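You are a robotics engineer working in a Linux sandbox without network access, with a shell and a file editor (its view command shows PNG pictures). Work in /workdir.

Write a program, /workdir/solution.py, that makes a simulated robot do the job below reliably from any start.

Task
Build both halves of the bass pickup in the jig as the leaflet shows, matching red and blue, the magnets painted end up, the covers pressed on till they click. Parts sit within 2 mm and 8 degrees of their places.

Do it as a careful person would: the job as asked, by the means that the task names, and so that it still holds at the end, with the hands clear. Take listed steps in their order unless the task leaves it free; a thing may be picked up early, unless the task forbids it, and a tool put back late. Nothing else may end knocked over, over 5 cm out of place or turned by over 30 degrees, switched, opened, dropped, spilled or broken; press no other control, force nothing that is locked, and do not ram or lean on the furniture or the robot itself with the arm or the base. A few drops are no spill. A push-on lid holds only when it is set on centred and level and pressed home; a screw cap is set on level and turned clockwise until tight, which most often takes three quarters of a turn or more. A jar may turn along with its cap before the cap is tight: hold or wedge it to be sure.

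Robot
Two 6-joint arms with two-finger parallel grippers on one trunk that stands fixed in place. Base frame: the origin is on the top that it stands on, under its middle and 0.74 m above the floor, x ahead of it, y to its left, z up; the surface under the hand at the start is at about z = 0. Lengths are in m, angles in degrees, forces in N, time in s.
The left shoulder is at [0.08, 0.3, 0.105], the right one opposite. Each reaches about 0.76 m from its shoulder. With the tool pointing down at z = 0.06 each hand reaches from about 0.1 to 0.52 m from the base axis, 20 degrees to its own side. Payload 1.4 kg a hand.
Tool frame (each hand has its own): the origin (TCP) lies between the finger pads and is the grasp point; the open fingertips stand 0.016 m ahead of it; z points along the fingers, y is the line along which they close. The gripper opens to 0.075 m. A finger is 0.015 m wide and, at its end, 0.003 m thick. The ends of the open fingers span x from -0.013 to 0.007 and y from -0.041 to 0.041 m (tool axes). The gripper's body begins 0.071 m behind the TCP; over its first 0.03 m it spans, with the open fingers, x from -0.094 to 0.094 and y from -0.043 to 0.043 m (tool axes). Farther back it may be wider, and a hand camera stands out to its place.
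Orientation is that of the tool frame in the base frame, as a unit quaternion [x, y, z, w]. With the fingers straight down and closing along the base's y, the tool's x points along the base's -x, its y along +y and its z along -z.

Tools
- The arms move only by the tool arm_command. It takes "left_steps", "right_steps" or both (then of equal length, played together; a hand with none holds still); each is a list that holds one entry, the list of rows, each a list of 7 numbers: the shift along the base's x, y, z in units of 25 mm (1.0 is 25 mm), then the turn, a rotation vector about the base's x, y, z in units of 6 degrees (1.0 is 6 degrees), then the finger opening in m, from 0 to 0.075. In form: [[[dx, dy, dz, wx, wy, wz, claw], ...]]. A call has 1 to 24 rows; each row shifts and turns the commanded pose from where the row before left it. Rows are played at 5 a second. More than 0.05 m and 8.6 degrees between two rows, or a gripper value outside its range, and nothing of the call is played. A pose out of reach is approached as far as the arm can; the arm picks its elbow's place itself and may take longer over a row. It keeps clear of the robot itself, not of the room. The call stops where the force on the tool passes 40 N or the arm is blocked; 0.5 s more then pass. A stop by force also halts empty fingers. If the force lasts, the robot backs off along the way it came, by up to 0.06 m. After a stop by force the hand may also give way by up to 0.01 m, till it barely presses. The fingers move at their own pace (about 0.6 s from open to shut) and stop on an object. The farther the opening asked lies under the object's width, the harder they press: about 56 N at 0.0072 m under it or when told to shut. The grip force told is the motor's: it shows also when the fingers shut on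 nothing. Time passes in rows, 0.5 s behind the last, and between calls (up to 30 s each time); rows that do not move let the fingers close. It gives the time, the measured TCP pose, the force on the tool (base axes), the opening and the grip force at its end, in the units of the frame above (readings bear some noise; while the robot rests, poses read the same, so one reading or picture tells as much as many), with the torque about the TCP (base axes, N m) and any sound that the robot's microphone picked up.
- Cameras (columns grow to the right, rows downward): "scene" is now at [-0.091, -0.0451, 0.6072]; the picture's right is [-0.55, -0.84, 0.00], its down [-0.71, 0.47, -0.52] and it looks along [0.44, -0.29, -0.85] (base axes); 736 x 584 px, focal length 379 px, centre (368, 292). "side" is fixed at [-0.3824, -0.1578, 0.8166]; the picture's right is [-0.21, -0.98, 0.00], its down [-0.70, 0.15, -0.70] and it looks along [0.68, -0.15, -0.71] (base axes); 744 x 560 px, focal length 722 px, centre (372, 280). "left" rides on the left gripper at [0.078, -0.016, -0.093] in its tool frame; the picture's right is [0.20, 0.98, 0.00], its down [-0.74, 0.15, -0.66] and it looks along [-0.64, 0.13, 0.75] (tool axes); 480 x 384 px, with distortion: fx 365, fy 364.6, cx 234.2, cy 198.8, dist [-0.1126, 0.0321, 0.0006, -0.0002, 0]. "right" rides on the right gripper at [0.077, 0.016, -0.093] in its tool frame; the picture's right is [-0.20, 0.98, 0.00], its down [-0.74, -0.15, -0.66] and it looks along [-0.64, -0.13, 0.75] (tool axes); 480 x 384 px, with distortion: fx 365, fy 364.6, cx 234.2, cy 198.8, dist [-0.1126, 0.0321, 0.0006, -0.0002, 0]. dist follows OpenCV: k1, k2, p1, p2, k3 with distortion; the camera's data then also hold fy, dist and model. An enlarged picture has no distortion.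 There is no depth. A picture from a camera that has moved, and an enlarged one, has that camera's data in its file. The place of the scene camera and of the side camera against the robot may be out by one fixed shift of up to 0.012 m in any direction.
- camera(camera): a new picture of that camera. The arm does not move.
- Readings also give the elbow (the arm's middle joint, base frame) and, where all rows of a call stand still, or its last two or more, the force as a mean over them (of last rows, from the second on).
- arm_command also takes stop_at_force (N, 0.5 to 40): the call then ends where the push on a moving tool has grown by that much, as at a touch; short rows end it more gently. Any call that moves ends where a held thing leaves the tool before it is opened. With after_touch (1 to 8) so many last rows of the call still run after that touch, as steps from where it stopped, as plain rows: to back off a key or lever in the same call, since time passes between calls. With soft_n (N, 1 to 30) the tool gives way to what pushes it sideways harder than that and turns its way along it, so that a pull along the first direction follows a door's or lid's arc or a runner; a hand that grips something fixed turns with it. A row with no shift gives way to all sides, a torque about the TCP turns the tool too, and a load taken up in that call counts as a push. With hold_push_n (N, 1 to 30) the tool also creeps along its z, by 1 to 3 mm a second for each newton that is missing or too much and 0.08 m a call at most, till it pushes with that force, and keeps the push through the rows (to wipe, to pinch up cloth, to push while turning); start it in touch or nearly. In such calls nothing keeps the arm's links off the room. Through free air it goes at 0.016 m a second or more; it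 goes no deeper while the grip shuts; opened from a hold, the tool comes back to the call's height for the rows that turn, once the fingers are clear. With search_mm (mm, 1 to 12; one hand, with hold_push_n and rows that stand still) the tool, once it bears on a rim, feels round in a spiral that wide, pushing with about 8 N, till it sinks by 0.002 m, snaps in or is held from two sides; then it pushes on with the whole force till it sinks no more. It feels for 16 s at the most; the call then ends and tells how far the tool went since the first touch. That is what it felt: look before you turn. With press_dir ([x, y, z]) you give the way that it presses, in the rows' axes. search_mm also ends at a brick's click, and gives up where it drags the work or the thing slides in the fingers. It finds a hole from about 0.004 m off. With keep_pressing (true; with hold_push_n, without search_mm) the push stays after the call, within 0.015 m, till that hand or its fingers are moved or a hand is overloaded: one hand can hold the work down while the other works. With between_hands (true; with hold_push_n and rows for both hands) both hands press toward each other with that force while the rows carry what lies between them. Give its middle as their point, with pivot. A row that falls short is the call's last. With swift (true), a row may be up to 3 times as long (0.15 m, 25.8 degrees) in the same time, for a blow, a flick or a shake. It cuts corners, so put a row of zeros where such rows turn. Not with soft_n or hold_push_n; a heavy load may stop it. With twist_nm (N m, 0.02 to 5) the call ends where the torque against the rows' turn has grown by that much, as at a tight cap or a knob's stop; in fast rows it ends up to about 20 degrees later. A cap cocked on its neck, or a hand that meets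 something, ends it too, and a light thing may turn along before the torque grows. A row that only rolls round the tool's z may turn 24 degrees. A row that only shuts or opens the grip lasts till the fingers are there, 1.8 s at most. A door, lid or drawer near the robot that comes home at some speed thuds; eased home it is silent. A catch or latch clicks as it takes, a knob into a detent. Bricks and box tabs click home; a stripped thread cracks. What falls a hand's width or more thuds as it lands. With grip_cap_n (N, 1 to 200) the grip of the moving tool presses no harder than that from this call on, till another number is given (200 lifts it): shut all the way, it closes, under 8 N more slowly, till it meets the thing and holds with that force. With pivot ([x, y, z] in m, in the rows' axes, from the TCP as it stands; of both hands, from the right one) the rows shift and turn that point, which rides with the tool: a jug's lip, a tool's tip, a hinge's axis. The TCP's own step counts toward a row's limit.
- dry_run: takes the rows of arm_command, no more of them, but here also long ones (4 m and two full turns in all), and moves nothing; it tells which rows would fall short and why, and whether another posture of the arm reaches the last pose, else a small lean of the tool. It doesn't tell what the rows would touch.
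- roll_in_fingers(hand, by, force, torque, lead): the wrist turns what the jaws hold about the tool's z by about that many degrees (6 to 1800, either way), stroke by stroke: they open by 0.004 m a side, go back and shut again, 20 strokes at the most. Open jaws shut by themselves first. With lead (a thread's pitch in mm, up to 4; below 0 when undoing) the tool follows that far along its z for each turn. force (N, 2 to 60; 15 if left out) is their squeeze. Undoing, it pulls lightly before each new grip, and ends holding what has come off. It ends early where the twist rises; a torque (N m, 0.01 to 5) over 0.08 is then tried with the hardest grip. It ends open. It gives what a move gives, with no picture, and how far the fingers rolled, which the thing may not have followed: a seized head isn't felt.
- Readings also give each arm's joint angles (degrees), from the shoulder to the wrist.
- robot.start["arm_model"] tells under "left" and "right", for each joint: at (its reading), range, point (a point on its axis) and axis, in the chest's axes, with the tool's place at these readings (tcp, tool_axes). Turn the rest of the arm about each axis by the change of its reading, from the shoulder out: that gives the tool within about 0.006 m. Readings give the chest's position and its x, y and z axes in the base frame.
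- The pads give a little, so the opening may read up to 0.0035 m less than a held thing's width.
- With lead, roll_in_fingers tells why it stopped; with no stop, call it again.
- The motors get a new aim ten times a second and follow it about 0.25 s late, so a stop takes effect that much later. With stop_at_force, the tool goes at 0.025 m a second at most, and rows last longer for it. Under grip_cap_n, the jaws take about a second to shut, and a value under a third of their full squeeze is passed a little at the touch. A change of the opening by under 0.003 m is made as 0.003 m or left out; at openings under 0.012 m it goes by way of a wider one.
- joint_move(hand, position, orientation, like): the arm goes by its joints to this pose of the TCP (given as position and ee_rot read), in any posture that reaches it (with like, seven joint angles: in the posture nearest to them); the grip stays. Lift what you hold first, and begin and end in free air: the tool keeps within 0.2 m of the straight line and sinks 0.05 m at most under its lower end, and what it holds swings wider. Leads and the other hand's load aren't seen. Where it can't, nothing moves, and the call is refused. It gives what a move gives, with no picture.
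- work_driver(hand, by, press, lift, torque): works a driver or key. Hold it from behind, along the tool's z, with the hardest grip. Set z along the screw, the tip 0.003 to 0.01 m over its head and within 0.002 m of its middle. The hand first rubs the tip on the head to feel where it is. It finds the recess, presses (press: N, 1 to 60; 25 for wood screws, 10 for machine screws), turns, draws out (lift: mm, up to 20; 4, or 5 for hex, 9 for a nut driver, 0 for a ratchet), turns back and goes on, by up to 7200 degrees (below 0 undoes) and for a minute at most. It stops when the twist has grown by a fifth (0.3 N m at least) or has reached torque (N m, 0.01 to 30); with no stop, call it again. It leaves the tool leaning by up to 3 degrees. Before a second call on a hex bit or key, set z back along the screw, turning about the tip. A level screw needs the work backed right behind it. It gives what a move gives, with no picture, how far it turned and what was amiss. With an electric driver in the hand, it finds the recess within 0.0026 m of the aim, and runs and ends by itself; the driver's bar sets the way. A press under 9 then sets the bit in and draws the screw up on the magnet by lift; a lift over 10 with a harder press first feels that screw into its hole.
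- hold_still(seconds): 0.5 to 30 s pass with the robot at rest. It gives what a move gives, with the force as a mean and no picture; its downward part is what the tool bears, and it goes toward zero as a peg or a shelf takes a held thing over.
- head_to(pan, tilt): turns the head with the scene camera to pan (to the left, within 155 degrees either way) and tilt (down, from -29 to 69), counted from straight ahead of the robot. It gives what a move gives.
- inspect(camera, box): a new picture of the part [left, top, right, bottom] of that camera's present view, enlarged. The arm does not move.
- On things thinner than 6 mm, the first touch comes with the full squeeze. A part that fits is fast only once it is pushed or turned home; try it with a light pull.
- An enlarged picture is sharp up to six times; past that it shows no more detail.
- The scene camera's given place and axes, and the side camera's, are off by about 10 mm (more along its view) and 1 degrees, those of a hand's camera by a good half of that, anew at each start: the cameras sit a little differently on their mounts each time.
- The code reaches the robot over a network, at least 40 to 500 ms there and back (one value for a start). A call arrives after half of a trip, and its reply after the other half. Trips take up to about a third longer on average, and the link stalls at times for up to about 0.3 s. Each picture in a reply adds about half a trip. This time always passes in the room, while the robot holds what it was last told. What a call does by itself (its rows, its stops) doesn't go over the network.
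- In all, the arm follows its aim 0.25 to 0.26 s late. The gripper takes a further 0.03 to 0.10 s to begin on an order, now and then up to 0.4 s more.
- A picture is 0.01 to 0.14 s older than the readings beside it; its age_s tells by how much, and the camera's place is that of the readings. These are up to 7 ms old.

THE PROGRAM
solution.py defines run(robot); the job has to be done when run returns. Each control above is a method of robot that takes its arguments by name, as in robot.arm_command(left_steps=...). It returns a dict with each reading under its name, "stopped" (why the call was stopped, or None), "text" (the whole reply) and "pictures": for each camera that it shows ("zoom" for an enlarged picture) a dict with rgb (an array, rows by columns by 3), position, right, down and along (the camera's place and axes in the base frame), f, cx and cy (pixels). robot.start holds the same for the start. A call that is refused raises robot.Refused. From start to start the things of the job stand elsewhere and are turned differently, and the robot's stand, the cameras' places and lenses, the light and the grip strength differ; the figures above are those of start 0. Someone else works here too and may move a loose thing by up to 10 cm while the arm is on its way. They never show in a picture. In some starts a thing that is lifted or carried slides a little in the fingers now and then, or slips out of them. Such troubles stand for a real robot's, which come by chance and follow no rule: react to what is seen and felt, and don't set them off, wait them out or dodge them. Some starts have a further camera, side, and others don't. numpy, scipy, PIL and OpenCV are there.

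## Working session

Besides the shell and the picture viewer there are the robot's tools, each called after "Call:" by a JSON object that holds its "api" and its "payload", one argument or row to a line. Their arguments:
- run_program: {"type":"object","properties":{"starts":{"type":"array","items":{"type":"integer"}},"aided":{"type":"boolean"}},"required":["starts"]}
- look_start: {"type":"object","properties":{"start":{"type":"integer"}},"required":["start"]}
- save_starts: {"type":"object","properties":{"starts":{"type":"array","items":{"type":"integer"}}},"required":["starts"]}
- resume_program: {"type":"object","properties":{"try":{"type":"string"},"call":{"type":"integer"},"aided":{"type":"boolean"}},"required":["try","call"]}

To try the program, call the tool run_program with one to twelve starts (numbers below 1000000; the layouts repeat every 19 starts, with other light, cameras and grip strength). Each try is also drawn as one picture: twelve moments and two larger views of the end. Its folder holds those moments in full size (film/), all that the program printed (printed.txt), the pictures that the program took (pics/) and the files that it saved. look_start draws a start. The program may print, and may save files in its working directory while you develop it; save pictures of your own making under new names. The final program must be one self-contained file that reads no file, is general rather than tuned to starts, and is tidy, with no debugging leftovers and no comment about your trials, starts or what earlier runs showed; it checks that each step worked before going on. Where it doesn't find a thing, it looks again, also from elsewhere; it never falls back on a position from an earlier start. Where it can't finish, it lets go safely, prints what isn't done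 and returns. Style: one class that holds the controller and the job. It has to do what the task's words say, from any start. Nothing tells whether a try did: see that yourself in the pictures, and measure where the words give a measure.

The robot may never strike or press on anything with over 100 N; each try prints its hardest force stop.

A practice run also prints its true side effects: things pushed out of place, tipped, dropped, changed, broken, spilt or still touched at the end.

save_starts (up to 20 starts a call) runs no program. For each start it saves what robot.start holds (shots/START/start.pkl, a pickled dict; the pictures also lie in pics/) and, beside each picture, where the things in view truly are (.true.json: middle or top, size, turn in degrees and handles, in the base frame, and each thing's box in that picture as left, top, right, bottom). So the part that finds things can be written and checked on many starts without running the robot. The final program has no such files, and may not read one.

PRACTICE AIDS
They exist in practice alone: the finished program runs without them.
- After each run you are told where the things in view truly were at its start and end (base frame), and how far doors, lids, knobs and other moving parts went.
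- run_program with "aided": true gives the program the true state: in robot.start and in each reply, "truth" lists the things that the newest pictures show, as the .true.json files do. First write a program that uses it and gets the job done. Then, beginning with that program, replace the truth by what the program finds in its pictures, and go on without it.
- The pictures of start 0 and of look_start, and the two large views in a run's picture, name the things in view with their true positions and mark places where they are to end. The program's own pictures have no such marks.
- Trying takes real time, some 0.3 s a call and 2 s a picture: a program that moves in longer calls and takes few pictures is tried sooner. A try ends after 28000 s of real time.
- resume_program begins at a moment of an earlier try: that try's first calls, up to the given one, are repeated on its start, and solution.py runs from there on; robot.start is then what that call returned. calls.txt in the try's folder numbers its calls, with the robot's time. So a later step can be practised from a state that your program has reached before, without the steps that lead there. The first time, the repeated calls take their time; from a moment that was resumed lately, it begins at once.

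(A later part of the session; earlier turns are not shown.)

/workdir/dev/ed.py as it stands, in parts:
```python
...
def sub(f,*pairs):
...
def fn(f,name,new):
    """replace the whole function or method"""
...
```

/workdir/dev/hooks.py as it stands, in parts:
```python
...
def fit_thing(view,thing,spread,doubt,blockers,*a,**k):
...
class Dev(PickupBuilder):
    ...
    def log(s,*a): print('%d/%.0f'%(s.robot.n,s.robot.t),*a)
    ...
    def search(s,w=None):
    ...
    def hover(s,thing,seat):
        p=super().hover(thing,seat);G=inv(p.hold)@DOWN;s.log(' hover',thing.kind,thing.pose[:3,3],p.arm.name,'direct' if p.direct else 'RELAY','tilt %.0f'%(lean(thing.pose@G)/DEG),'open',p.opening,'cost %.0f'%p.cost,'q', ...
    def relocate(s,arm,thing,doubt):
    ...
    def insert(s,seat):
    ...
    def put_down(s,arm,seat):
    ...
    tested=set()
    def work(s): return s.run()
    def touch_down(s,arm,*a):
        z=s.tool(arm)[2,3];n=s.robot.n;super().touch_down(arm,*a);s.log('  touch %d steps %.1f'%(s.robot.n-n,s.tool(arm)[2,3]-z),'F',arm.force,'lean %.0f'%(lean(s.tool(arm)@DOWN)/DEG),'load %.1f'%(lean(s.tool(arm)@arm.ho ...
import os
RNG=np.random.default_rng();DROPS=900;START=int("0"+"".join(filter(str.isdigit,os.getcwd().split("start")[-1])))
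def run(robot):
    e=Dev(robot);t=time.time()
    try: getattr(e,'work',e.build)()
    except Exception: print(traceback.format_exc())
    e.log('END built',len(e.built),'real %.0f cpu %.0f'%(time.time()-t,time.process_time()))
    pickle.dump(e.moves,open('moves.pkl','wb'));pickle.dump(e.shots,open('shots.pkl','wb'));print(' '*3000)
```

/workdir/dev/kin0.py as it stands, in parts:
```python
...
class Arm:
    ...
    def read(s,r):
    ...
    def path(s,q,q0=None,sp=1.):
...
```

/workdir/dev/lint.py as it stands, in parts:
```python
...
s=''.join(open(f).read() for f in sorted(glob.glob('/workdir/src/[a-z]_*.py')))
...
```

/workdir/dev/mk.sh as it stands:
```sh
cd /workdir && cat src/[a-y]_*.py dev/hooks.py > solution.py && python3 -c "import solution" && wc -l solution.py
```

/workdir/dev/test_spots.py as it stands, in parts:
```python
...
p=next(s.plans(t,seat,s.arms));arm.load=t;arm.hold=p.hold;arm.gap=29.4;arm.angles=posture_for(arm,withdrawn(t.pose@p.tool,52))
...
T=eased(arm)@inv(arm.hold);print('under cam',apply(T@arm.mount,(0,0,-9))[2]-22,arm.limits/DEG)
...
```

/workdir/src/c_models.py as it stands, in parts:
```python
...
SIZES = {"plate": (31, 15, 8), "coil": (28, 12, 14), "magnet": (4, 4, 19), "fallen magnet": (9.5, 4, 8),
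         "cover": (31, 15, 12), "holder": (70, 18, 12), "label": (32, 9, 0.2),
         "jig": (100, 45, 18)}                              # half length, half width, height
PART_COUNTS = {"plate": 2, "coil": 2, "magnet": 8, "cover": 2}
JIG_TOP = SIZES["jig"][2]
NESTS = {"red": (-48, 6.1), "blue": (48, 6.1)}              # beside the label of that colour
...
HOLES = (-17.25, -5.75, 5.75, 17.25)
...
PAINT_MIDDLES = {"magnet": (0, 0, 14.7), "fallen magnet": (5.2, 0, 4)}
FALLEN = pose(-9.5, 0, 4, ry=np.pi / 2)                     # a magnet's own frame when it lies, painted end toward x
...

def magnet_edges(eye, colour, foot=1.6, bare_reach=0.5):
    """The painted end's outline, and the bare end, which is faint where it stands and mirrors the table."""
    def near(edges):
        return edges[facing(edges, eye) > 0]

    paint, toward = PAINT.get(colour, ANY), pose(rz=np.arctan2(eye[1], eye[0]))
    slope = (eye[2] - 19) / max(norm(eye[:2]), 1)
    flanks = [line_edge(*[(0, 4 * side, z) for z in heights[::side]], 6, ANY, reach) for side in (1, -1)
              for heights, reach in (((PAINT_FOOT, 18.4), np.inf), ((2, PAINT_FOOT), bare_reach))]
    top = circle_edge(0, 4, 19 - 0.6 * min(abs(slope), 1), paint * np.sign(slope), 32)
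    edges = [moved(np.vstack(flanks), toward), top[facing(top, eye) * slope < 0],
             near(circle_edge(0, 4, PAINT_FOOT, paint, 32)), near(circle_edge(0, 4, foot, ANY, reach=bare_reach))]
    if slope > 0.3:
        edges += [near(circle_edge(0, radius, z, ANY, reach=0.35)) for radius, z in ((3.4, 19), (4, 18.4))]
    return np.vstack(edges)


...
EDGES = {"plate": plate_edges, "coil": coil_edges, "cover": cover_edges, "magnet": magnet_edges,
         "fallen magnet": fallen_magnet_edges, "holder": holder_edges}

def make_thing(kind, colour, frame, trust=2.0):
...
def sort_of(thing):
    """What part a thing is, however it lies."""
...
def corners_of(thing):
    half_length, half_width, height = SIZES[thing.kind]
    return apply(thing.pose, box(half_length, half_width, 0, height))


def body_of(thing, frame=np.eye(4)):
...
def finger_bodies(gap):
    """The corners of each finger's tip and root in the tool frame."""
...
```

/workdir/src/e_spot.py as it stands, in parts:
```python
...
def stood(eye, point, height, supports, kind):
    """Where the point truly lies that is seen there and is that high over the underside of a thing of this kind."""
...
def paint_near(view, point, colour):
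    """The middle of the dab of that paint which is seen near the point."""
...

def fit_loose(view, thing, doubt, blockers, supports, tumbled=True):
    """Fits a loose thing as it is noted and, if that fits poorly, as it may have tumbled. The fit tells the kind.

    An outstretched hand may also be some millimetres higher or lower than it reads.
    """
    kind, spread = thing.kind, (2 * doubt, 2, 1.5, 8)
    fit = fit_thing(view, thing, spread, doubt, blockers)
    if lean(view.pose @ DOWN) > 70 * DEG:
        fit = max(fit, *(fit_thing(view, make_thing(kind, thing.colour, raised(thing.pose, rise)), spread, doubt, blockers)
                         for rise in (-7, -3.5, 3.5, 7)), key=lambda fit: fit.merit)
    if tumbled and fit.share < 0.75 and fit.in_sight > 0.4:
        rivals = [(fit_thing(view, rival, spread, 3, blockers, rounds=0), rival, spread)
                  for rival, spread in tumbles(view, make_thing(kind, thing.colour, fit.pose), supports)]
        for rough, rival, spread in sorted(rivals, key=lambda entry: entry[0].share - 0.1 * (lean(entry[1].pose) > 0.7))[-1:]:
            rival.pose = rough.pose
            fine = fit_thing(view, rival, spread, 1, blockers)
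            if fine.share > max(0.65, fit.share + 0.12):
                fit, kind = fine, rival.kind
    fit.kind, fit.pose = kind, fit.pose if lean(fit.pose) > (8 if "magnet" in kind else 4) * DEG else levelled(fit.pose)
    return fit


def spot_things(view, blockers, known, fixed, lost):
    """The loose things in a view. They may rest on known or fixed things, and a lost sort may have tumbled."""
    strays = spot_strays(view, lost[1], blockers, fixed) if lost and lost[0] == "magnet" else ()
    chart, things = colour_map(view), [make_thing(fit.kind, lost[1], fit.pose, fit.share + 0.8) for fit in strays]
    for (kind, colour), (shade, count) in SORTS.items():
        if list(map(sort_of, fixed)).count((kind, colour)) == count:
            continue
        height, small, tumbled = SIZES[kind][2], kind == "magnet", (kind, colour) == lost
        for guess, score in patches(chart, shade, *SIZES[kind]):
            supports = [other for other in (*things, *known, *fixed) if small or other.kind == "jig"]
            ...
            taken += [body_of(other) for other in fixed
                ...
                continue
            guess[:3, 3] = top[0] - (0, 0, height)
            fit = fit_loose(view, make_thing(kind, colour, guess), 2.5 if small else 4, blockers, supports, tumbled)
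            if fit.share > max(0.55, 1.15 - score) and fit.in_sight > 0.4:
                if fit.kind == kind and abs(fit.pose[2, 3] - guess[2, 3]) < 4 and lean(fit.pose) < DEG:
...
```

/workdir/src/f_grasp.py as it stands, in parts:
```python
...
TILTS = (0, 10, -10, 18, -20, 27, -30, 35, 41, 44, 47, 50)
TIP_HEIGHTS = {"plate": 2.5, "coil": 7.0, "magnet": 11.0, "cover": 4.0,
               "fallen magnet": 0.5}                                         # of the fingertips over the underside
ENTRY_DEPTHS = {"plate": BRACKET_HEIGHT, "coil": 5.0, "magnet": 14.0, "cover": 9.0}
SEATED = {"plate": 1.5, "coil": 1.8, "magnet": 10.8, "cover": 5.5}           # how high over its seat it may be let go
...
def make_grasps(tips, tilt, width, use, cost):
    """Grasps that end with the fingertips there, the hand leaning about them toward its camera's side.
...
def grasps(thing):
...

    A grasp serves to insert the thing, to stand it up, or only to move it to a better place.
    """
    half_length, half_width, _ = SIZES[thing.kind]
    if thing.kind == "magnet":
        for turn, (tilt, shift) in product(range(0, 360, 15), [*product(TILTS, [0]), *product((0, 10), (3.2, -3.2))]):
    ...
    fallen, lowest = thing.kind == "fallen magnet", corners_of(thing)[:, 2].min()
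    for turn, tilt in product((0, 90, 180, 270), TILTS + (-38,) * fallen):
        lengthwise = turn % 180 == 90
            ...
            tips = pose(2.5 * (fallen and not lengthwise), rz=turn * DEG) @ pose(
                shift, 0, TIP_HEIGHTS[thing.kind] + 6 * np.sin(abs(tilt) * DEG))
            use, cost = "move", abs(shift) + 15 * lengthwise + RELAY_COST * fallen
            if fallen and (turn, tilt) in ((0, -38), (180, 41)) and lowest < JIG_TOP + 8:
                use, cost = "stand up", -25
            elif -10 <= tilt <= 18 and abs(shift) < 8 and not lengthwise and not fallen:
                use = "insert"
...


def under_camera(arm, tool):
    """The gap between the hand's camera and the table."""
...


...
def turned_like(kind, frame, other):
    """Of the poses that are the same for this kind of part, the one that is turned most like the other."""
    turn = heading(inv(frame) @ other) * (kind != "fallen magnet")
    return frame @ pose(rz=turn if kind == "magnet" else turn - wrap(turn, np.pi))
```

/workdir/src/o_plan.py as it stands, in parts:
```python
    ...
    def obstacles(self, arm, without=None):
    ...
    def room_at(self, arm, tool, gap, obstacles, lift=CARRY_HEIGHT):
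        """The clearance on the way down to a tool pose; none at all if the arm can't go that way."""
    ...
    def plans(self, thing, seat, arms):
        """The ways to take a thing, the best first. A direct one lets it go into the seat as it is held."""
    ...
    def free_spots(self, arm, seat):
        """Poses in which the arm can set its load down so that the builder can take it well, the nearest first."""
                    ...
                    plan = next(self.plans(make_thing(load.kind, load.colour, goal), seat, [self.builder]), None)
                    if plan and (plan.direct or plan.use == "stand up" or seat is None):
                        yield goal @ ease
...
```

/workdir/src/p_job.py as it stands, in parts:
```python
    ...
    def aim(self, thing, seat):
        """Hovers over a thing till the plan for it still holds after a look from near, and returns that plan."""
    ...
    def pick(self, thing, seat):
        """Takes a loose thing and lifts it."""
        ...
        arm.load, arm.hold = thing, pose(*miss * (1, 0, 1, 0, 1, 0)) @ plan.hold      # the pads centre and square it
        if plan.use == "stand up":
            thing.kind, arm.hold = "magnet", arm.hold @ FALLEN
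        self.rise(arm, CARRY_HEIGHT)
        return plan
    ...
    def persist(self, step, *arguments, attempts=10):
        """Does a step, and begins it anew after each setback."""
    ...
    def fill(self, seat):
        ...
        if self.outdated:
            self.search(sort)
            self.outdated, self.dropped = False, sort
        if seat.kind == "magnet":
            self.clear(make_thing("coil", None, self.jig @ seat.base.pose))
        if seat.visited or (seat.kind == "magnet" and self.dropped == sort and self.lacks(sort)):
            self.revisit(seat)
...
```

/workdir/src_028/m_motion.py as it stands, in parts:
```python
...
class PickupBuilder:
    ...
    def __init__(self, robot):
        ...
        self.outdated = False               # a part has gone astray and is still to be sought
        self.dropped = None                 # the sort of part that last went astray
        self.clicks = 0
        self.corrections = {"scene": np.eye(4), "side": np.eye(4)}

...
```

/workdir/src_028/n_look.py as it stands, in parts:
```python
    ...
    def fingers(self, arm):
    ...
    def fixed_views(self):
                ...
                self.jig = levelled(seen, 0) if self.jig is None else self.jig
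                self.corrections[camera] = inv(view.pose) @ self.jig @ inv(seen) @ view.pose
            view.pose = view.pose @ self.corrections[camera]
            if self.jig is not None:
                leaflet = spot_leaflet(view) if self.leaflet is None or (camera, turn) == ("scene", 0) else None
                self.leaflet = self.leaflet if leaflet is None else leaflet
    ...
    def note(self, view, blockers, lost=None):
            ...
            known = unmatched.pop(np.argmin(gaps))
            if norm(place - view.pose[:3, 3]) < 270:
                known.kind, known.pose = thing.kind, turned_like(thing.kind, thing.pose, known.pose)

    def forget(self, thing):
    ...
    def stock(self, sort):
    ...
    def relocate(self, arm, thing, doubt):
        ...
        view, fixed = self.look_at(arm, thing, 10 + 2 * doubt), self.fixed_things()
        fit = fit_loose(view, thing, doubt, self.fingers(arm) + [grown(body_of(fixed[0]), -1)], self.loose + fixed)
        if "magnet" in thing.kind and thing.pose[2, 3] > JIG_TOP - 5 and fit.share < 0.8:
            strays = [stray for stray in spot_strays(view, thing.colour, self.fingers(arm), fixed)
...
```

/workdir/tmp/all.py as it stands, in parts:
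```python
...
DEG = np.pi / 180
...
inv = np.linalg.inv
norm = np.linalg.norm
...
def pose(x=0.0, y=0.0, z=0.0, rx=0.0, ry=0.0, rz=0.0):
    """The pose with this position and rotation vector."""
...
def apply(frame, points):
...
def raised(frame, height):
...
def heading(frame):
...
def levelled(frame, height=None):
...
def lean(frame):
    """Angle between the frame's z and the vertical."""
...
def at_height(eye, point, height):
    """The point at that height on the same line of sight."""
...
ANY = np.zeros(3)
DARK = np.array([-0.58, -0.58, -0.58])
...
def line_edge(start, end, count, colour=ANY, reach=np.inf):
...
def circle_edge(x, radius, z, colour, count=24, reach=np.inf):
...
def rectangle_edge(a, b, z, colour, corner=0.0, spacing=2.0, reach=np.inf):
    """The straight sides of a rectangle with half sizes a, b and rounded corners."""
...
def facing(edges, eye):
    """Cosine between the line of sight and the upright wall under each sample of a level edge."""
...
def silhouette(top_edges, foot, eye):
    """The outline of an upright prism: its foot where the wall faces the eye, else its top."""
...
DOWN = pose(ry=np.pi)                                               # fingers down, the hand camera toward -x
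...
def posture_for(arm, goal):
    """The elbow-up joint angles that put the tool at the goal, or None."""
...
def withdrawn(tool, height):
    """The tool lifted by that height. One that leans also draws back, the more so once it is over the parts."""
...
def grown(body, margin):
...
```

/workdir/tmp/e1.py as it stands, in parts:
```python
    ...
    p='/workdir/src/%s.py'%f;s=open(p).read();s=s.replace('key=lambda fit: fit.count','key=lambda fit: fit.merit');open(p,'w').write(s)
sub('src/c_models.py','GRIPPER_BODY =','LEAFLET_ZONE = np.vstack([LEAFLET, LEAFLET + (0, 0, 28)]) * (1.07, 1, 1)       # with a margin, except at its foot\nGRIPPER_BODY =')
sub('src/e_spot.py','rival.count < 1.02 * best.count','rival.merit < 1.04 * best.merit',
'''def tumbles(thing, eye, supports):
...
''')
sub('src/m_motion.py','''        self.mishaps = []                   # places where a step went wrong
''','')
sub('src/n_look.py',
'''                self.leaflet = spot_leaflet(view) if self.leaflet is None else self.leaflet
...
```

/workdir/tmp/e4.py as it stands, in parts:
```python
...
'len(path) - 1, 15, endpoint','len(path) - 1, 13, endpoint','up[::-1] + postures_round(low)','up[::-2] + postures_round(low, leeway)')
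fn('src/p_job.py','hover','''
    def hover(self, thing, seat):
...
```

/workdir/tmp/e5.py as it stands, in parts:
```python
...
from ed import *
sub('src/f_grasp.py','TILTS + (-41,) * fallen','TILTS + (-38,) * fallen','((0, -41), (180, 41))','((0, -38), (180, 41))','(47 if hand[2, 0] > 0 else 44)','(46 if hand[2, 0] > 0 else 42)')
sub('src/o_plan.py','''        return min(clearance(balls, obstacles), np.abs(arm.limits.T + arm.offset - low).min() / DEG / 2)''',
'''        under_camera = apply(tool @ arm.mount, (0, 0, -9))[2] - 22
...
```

```bash
cd /workdir && python3 - <<'E'
import sys;sys.path.insert(0,'dev')
from ed import *
sub('src/c_models.py','''         "jig": (100, 45, 18)}   ''','''         "upturned plate": (31, 15, 8), "tipped plate": (31, 4, 30),
         "upturned cover": (31, 15, 12), "tipped cover": (31, 6, 30),
         "jig": (100, 45, 18)}   ''',
'''def magnet_edges(''','''def block_edges(eye, a, b, height):
    top = rectangle_edge(a, b, height, ANY, 1)
    return np.vstack([silhouette(top, 0.2, eye), top[facing(top, eye) > 0.15]])


def upturned_cover_edges(eye, colour=None):
    holes = np.vstack([circle_edge(x, 4.74, 2.2, DARK) for x in HOLES])
    unhidden = (np.abs(at_height(eye, holes[:, :3], 12))[:, :2] < (28.5, 12.5)).all(axis=1)
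    return np.vstack([block_edges(eye, 31, 15, 12), rectangle_edge(28.7, 12.7, 12, ANY, 1, reach=1.3), holes[unhidden]])


def tipped_edges(eye, a, b, height):
    """A block that stands on a long side, with the upright edges of the face that is seen."""
    ends = [line_edge(*[(x, np.copysign(b, eye[1]), z) for z in (2, height - 2)], 12) for x in (-a, a)]
    return np.vstack([block_edges(eye, a - 1, b, height), *ends])


def magnet_edges(''',
'''"fallen magnet": fallen_magnet_edges, "holder": holder_edges}''','''"fallen magnet": fallen_magnet_edges, "holder": holder_edges, "upturned cover": upturned_cover_edges,
         "upturned plate": lambda eye, _: block_edges(eye, 30.8, 14.85, 7.9),
         "tipped plate": lambda eye, _: tipped_edges(eye, 30.8, 3.95, 29.8),
         "tipped cover": lambda eye, _: tipped_edges(eye, 31, 5.9, 30)}''')
fn('src/e_spot.py','tumbles','''
def tumbles(view, thing, supports, dropped):
    """The other ways in which a thing that is seen there may lie, each with the spread for its fit."""
    eye, part = view.pose[:3, 3], sort_of(thing)[0]
    if part == "magnet":
        paint = paint_near(view, apply(thing.pose, PAINT_MIDDLES[thing.kind]), thing.colour)
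        lies = [*product(range(0, 360, 30), (0, 50)), (0, 90)] if dropped else [*product(range(0, 360, 30), [0])]
        for kind, middle in PAINT_MIDDLES.items():
            place = stood(eye, paint, middle[2], supports, kind)
            for turn, dip in np.radians([(0, 0)] if kind == "magnet" else lies):
                frame = pose(*place, rz=turn) @ pose(ry=dip) @ inv(pose(*middle))
                yield make_thing(kind, thing.colour, frame), (4, 2, 1 + 8 * np.sin(2 * dip), 20)
    elif part != "holder":
        top = SIZES[part][2]
        for rise, tip in product((4, 12), [(0, 0), (0, 0.25), (0, -0.25), *product((0.4, -0.4), (0, 0.2, -0.2))]):
            place = at_height(eye, apply(thing.pose, (0, 0, top)), thing.pose[2, 3] + top + rise)
            frame = pose(*place, rz=heading(thing.pose)) @ pose(0, 0, 0, *tip) @ pose(z=-top)
            yield make_thing(part, thing.colour, frame), (8, 8, 12, 10)
        if dropped and "upturned " + part in SIZES:
            yield make_thing("upturned " + part, None, thing.pose), (8, 4, 3, 10)
''')
fn('src/e_spot.py','fit_loose','''
def fit_loose(view, thing, doubt, blockers, supports, dropped, sure=True):
    """Fits a loose thing as it is noted and, if that fits poorly, as it may have tumbled. The fit tells the kind.

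    Only a thing that has been dropped or is sure to be there is worth that. An outstretched hand may also be
    some millimetres higher or lower than it reads.
    """
    kind, spread = thing.kind, (2 * doubt, 2, 1.5, 8)
    fit = fit_thing(view, thing, spread, doubt, blockers)
    if lean(view.pose @ DOWN) > 70 * DEG:
        fit = max(fit, *(fit_thing(view, make_thing(kind, thing.colour, raised(thing.pose, rise)), spread, doubt, blockers)
                         for rise in (-7, -3.5, 3.5, 7)), key=lambda fit: fit.merit)
    if (sure or dropped) and fit.share < 0.75 and fit.in_sight > 0.4:
        rivals = [(fit_thing(view, rival, spread, 3, blockers, rounds=0), rival, spread)
                  for rival, spread in tumbles(view, make_thing(kind, thing.colour, fit.pose), supports, dropped)]
        for rough, rival, spread in sorted(rivals, key=lambda entry: entry[0].share - 0.1 * lean(entry[1].pose))[-1:]:
            rival.pose = rough.pose
            fine = fit_thing(view, rival, spread, 1, blockers)
            if fine.share > max(0.65, fit.share + (0.25 if rival.kind == "upturned plate" else 0.12)):
                fit, kind = fine, rival.kind
    fit.kind, fit.pose = kind, fit.pose if lean(fit.pose) > (8 if "magnet" in kind else 4) * DEG else levelled(fit.pose)
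    return fit
''')
sub('src/e_spot.py','height, small, tumbled = SIZES[kind][2], kind == "magnet", (kind, colour) == lost','height, small, dropped = SIZES[kind][2], kind == "magnet", (kind, colour) == lost',
'blockers, supports, tumbled)\n','blockers, supports, dropped, False)\n')
sub('src/n_look.py','''        fit = fit_loose(view, thing, doubt, self.fingers(arm) + [grown(body_of(fixed[0]), -1)], self.loose + fixed)
''','''        blockers = self.fingers(arm) + [grown(body_of(fixed[0]), -1)]
        fit = fit_loose(view, thing, doubt, blockers, self.loose + fixed, sort_of(thing) in self.dropped)
''','''            if norm(place - view.pose[:3, 3]) < 270:
''','''            if norm(place - view.pose[:3, 3]) < 270 and (thing.kind == known.kind or sort_of(thing) == lost):
''','''                self.corrections[camera] = inv(view.pose) @ self.jig @ inv(seen) @ view.pose
            view.pose = view.pose @ self.corrections[camera]
            if self.jig is not None:
''','''                self.corrections[camera] = inv(view.pose) @ self.jig @ inv(seen) @ view.pose
            if camera in self.corrections:
                view.pose = view.pose @ self.corrections[camera]
''')
sub('src/m_motion.py','self.dropped = None                 # the sort of part that last went astray','self.dropped = set()                # the sorts of which a part has gone astray',
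'self.corrections = {"scene": np.eye(4), "side": np.eye(4)}','self.corrections = {}               # how the fixed cameras truly sit')
sub('src/p_job.py','''            self.search(sort)
            self.outdated, self.dropped = False, sort
''','''            self.dropped.add(sort)
            self.search(sort)
            self.outdated = False
''','self.dropped == sort and','sort in self.dropped and',
'''        if plan.use == "stand up":
            thing.kind, arm.hold = "magnet", arm.hold @ FALLEN
''','''        if plan.use == "turn over":
            thing.kind, arm.hold = turned_over(thing.kind, arm.hold)
''')
sub('src/o_plan.py','"stand up"','"turn over"')
sub('src/f_grasp.py','use, cost = "stand up", -25','use, cost = "turn over", -25','to insert the thing, to stand it up, or only','to insert the thing, to turn it over by a quarter, or only',
'''"cover": 4.0,
               "fallen magnet": 0.5}                                         # of''','''"cover": 4.0,
               "fallen magnet": 0.5}                                         # of''',
'''ENTRY_DEPTHS =''','''QUARTER_TURNS = {"fallen magnet": "magnet", "upturned plate": "tipped plate", "tipped plate": "plate",
                 "upturned cover": "tipped cover", "tipped cover": "cover"}
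ENTRY_DEPTHS =''',
'''    half_length, half_width, _ = SIZES[thing.kind]
    if thing.kind == "magnet":''','''    half_length, half_width, height = SIZES[thing.kind]
    if thing.kind == "magnet":''',
'''    for turn, tilt in product((0, 90, 180, 270), TILTS''','''    for turn in {"upturned": (90, 270), "tipped": (270,)}.get(thing.kind.split()[0], ()):
        yield from make_grasps(pose(rz=turn * DEG) @ pose(-1.5, 0, height / 2 + 2), 44, 2 * half_length, "turn over", -25)
    for turn, tilt in product((0, 90, 180, 270), TILTS''',
'TIP_HEIGHTS[thing.kind] + 6','TIP_HEIGHTS.get(thing.kind, height / 3) + 6',
'RELAY_COST * fallen\n','RELAY_COST * (thing.kind in QUARTER_TURNS)\n',
'not lengthwise and not fallen:','not lengthwise and thing.kind in PART_COUNTS:',
'''def under_camera(''','''def turned_over(kind, hold):
    """The kind and hold of a part once the side toward which the hand leans has become its top."""
    result = QUARTER_TURNS[kind]
    if result == "magnet":
        return result, hold @ FALLEN
    middle = hold @ pose(z=SIZES[kind][2] / 2, rz=np.pi * (hold[2, 1] > 0))
    return result, middle @ pose(rx=-np.pi / 2) @ pose(z=-SIZES[result][2] / 2)


def under_camera(''','''(kind != "fallen magnet")
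''','''(not kind.startswith(("fallen", "tipped")))
''')
sub('dev/hooks.py','''    def work(s): return s.run()
''','''    def work(s):
        if not 700<=START<800: return s.run()
        s.persist(s.prepare)
        for kind in('plate','cover'):
            up='upturned '+kind;EDGES[kind],EDGES[up]=EDGES[up],EDGES[kind];s.log('FLIP',kind)
            t=min(s.stock((kind,None)),key=lambda t:norm(t.pose[:2,3]-s.jig[:2,3]));t.kind=up
            seat=SimpleNamespace(kind=kind,colour=None,half='red',base=None,offset=pose(*NESTS['red'],JIG_TOP))
            note=s.note;s.note=lambda *a:None
            for _ in range(5):
                if t.kind!=kind: s.put_down(s.pick(t,seat).arm,seat);s.log('NOW',t.kind)
            EDGES[kind],EDGES[up]=EDGES[up],EDGES[kind];s.note=note;p=t.pose[:3,3];s.forget(t);s.dropped.add((kind,None))
            others=s.stock((kind,None))
            for o in others: o.trust=.9
            s.search((kind,None));t=min(s.stock((kind,None)),key=lambda t:norm(t.pose[:3,3]-p));s.log('BACK',t.kind)
            for _ in range(5):
                if t.kind!=kind: s.put_down(s.pick(t,seat).arm,seat);s.log('NOW',t.kind)
            s.aim(t,seat)
''',"s.log(' hover',thing.kind,thing.pose[:3,3],p.arm.name,'direct' if p.direct else 'RELAY'","s.log(' hover',thing.kind,thing.pose[:3,3],p.arm.name,'direct' if p.direct else p.use.upper()")
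E
python3 dev/lint.py; sh dev/mk.sh; cat > dev/test_turn.py <<'E'
exec(open('/workdir/dev/test_spots.py').read().split("t=make_thing('plate'")[0])
for kind in('plate','cover'):
  for P in (pose(305,139,rz=.3),pose(300,40,rz=1.5)):
    t=make_thing('upturned '+kind,None,P);seat=SimpleNamespace(kind=kind,base=None,offset=pose(48,6,20));own=pose(z=SIZES[kind][2],rx=np.pi)
    for k in range(5):
        t0=time.time();p=next(s.plans(t,seat,s.arms));T=t.pose@p.tool
        print(t.kind,t.pose[:2,3],p.arm.name,p.use,p.direct,'lean %.0f'%(lean(T@DOWN)/DEG),'room %.1f'%s.room_at(p.arm,T,p.opening,s.obstacles(p.arm)),'tips',apply(T,np.vstack(finger_bodies(62)))[:,2].min().round(1),'own tilt %.0f'%(lean(t.pose@own)/DEG))
        if p.direct: break
        a=p.arm;a.load=t;a.hold=p.hold;a.gap=p.width;a.angles=posture_for(a,withdrawn(T,52));H=a.hold@own
        if p.use=='turn over': t.kind,a.hold=turned_over(t.kind,a.hold)
        own=inv(a.hold)@H;g=next(s.free_spots(a,seat));t.pose=levelled(g,0);T=g@inv(a.hold)
        print('   ease %.0f'%(lean(g)/DEG),(posture_for(a,T)/DEG).round(),'tips',apply(T,np.vstack(finger_bodies(62)))[:,2].min().round(1),'%.1fs'%(time.time()-t0))
E
python3 dev/test_turn.py
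```

```text
unused local leaflet_edges eye
unused local measure goal
1889 lines; longest 126 ; over 125: 3
2026 solution.py
upturned plate [305. 139.] left turn over False lean 44 room 9.3 tips 1.8 own tilt 180
   ease 4 [ 32.  17. 129.  63.  59.  42.] tips 12.6 1.2s
tipped plate [120. 120.] right turn over False lean 44 room 7.9 tips 12.8 own tilt 90Traceback (most recent call last):
  File "/workdir/dev/test_turn.py", line 11, in <module>
    own=inv(a.hold)@H;g=next(s.free_spots(a,seat));t.pose=levelled(g,0);T=g@inv(a.hold)
                        ~~~~^^^^^^^^^^^^^^^^^^^^^^
StopIteration
```

```bash
cd /workdir && ls && wc -l src/*.py && ls runs | tail -15
```

```text
dev
exp
pics
runs
shots
solution.py
src
src_017
src_018
src_023
src_028
start0
tmp
  102 src/a_geometry.py
  160 src/b_edges.py
  177 src/c_models.py
  205 src/d_arm.py
  294 src/e_spot.py
   96 src/f_grasp.py
  156 src/m_motion.py
  233 src/n_look.py
  141 src/o_plan.py
  321 src/p_job.py
    4 src/z_run.py
 1889 total
028_start942
028_start943
028_start944
028_start945
028_start946
029_start191
029_start192
029_start193
029_start206
029_start208
029_start957
029_start959
029_start961
029_start963
029_start965
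```

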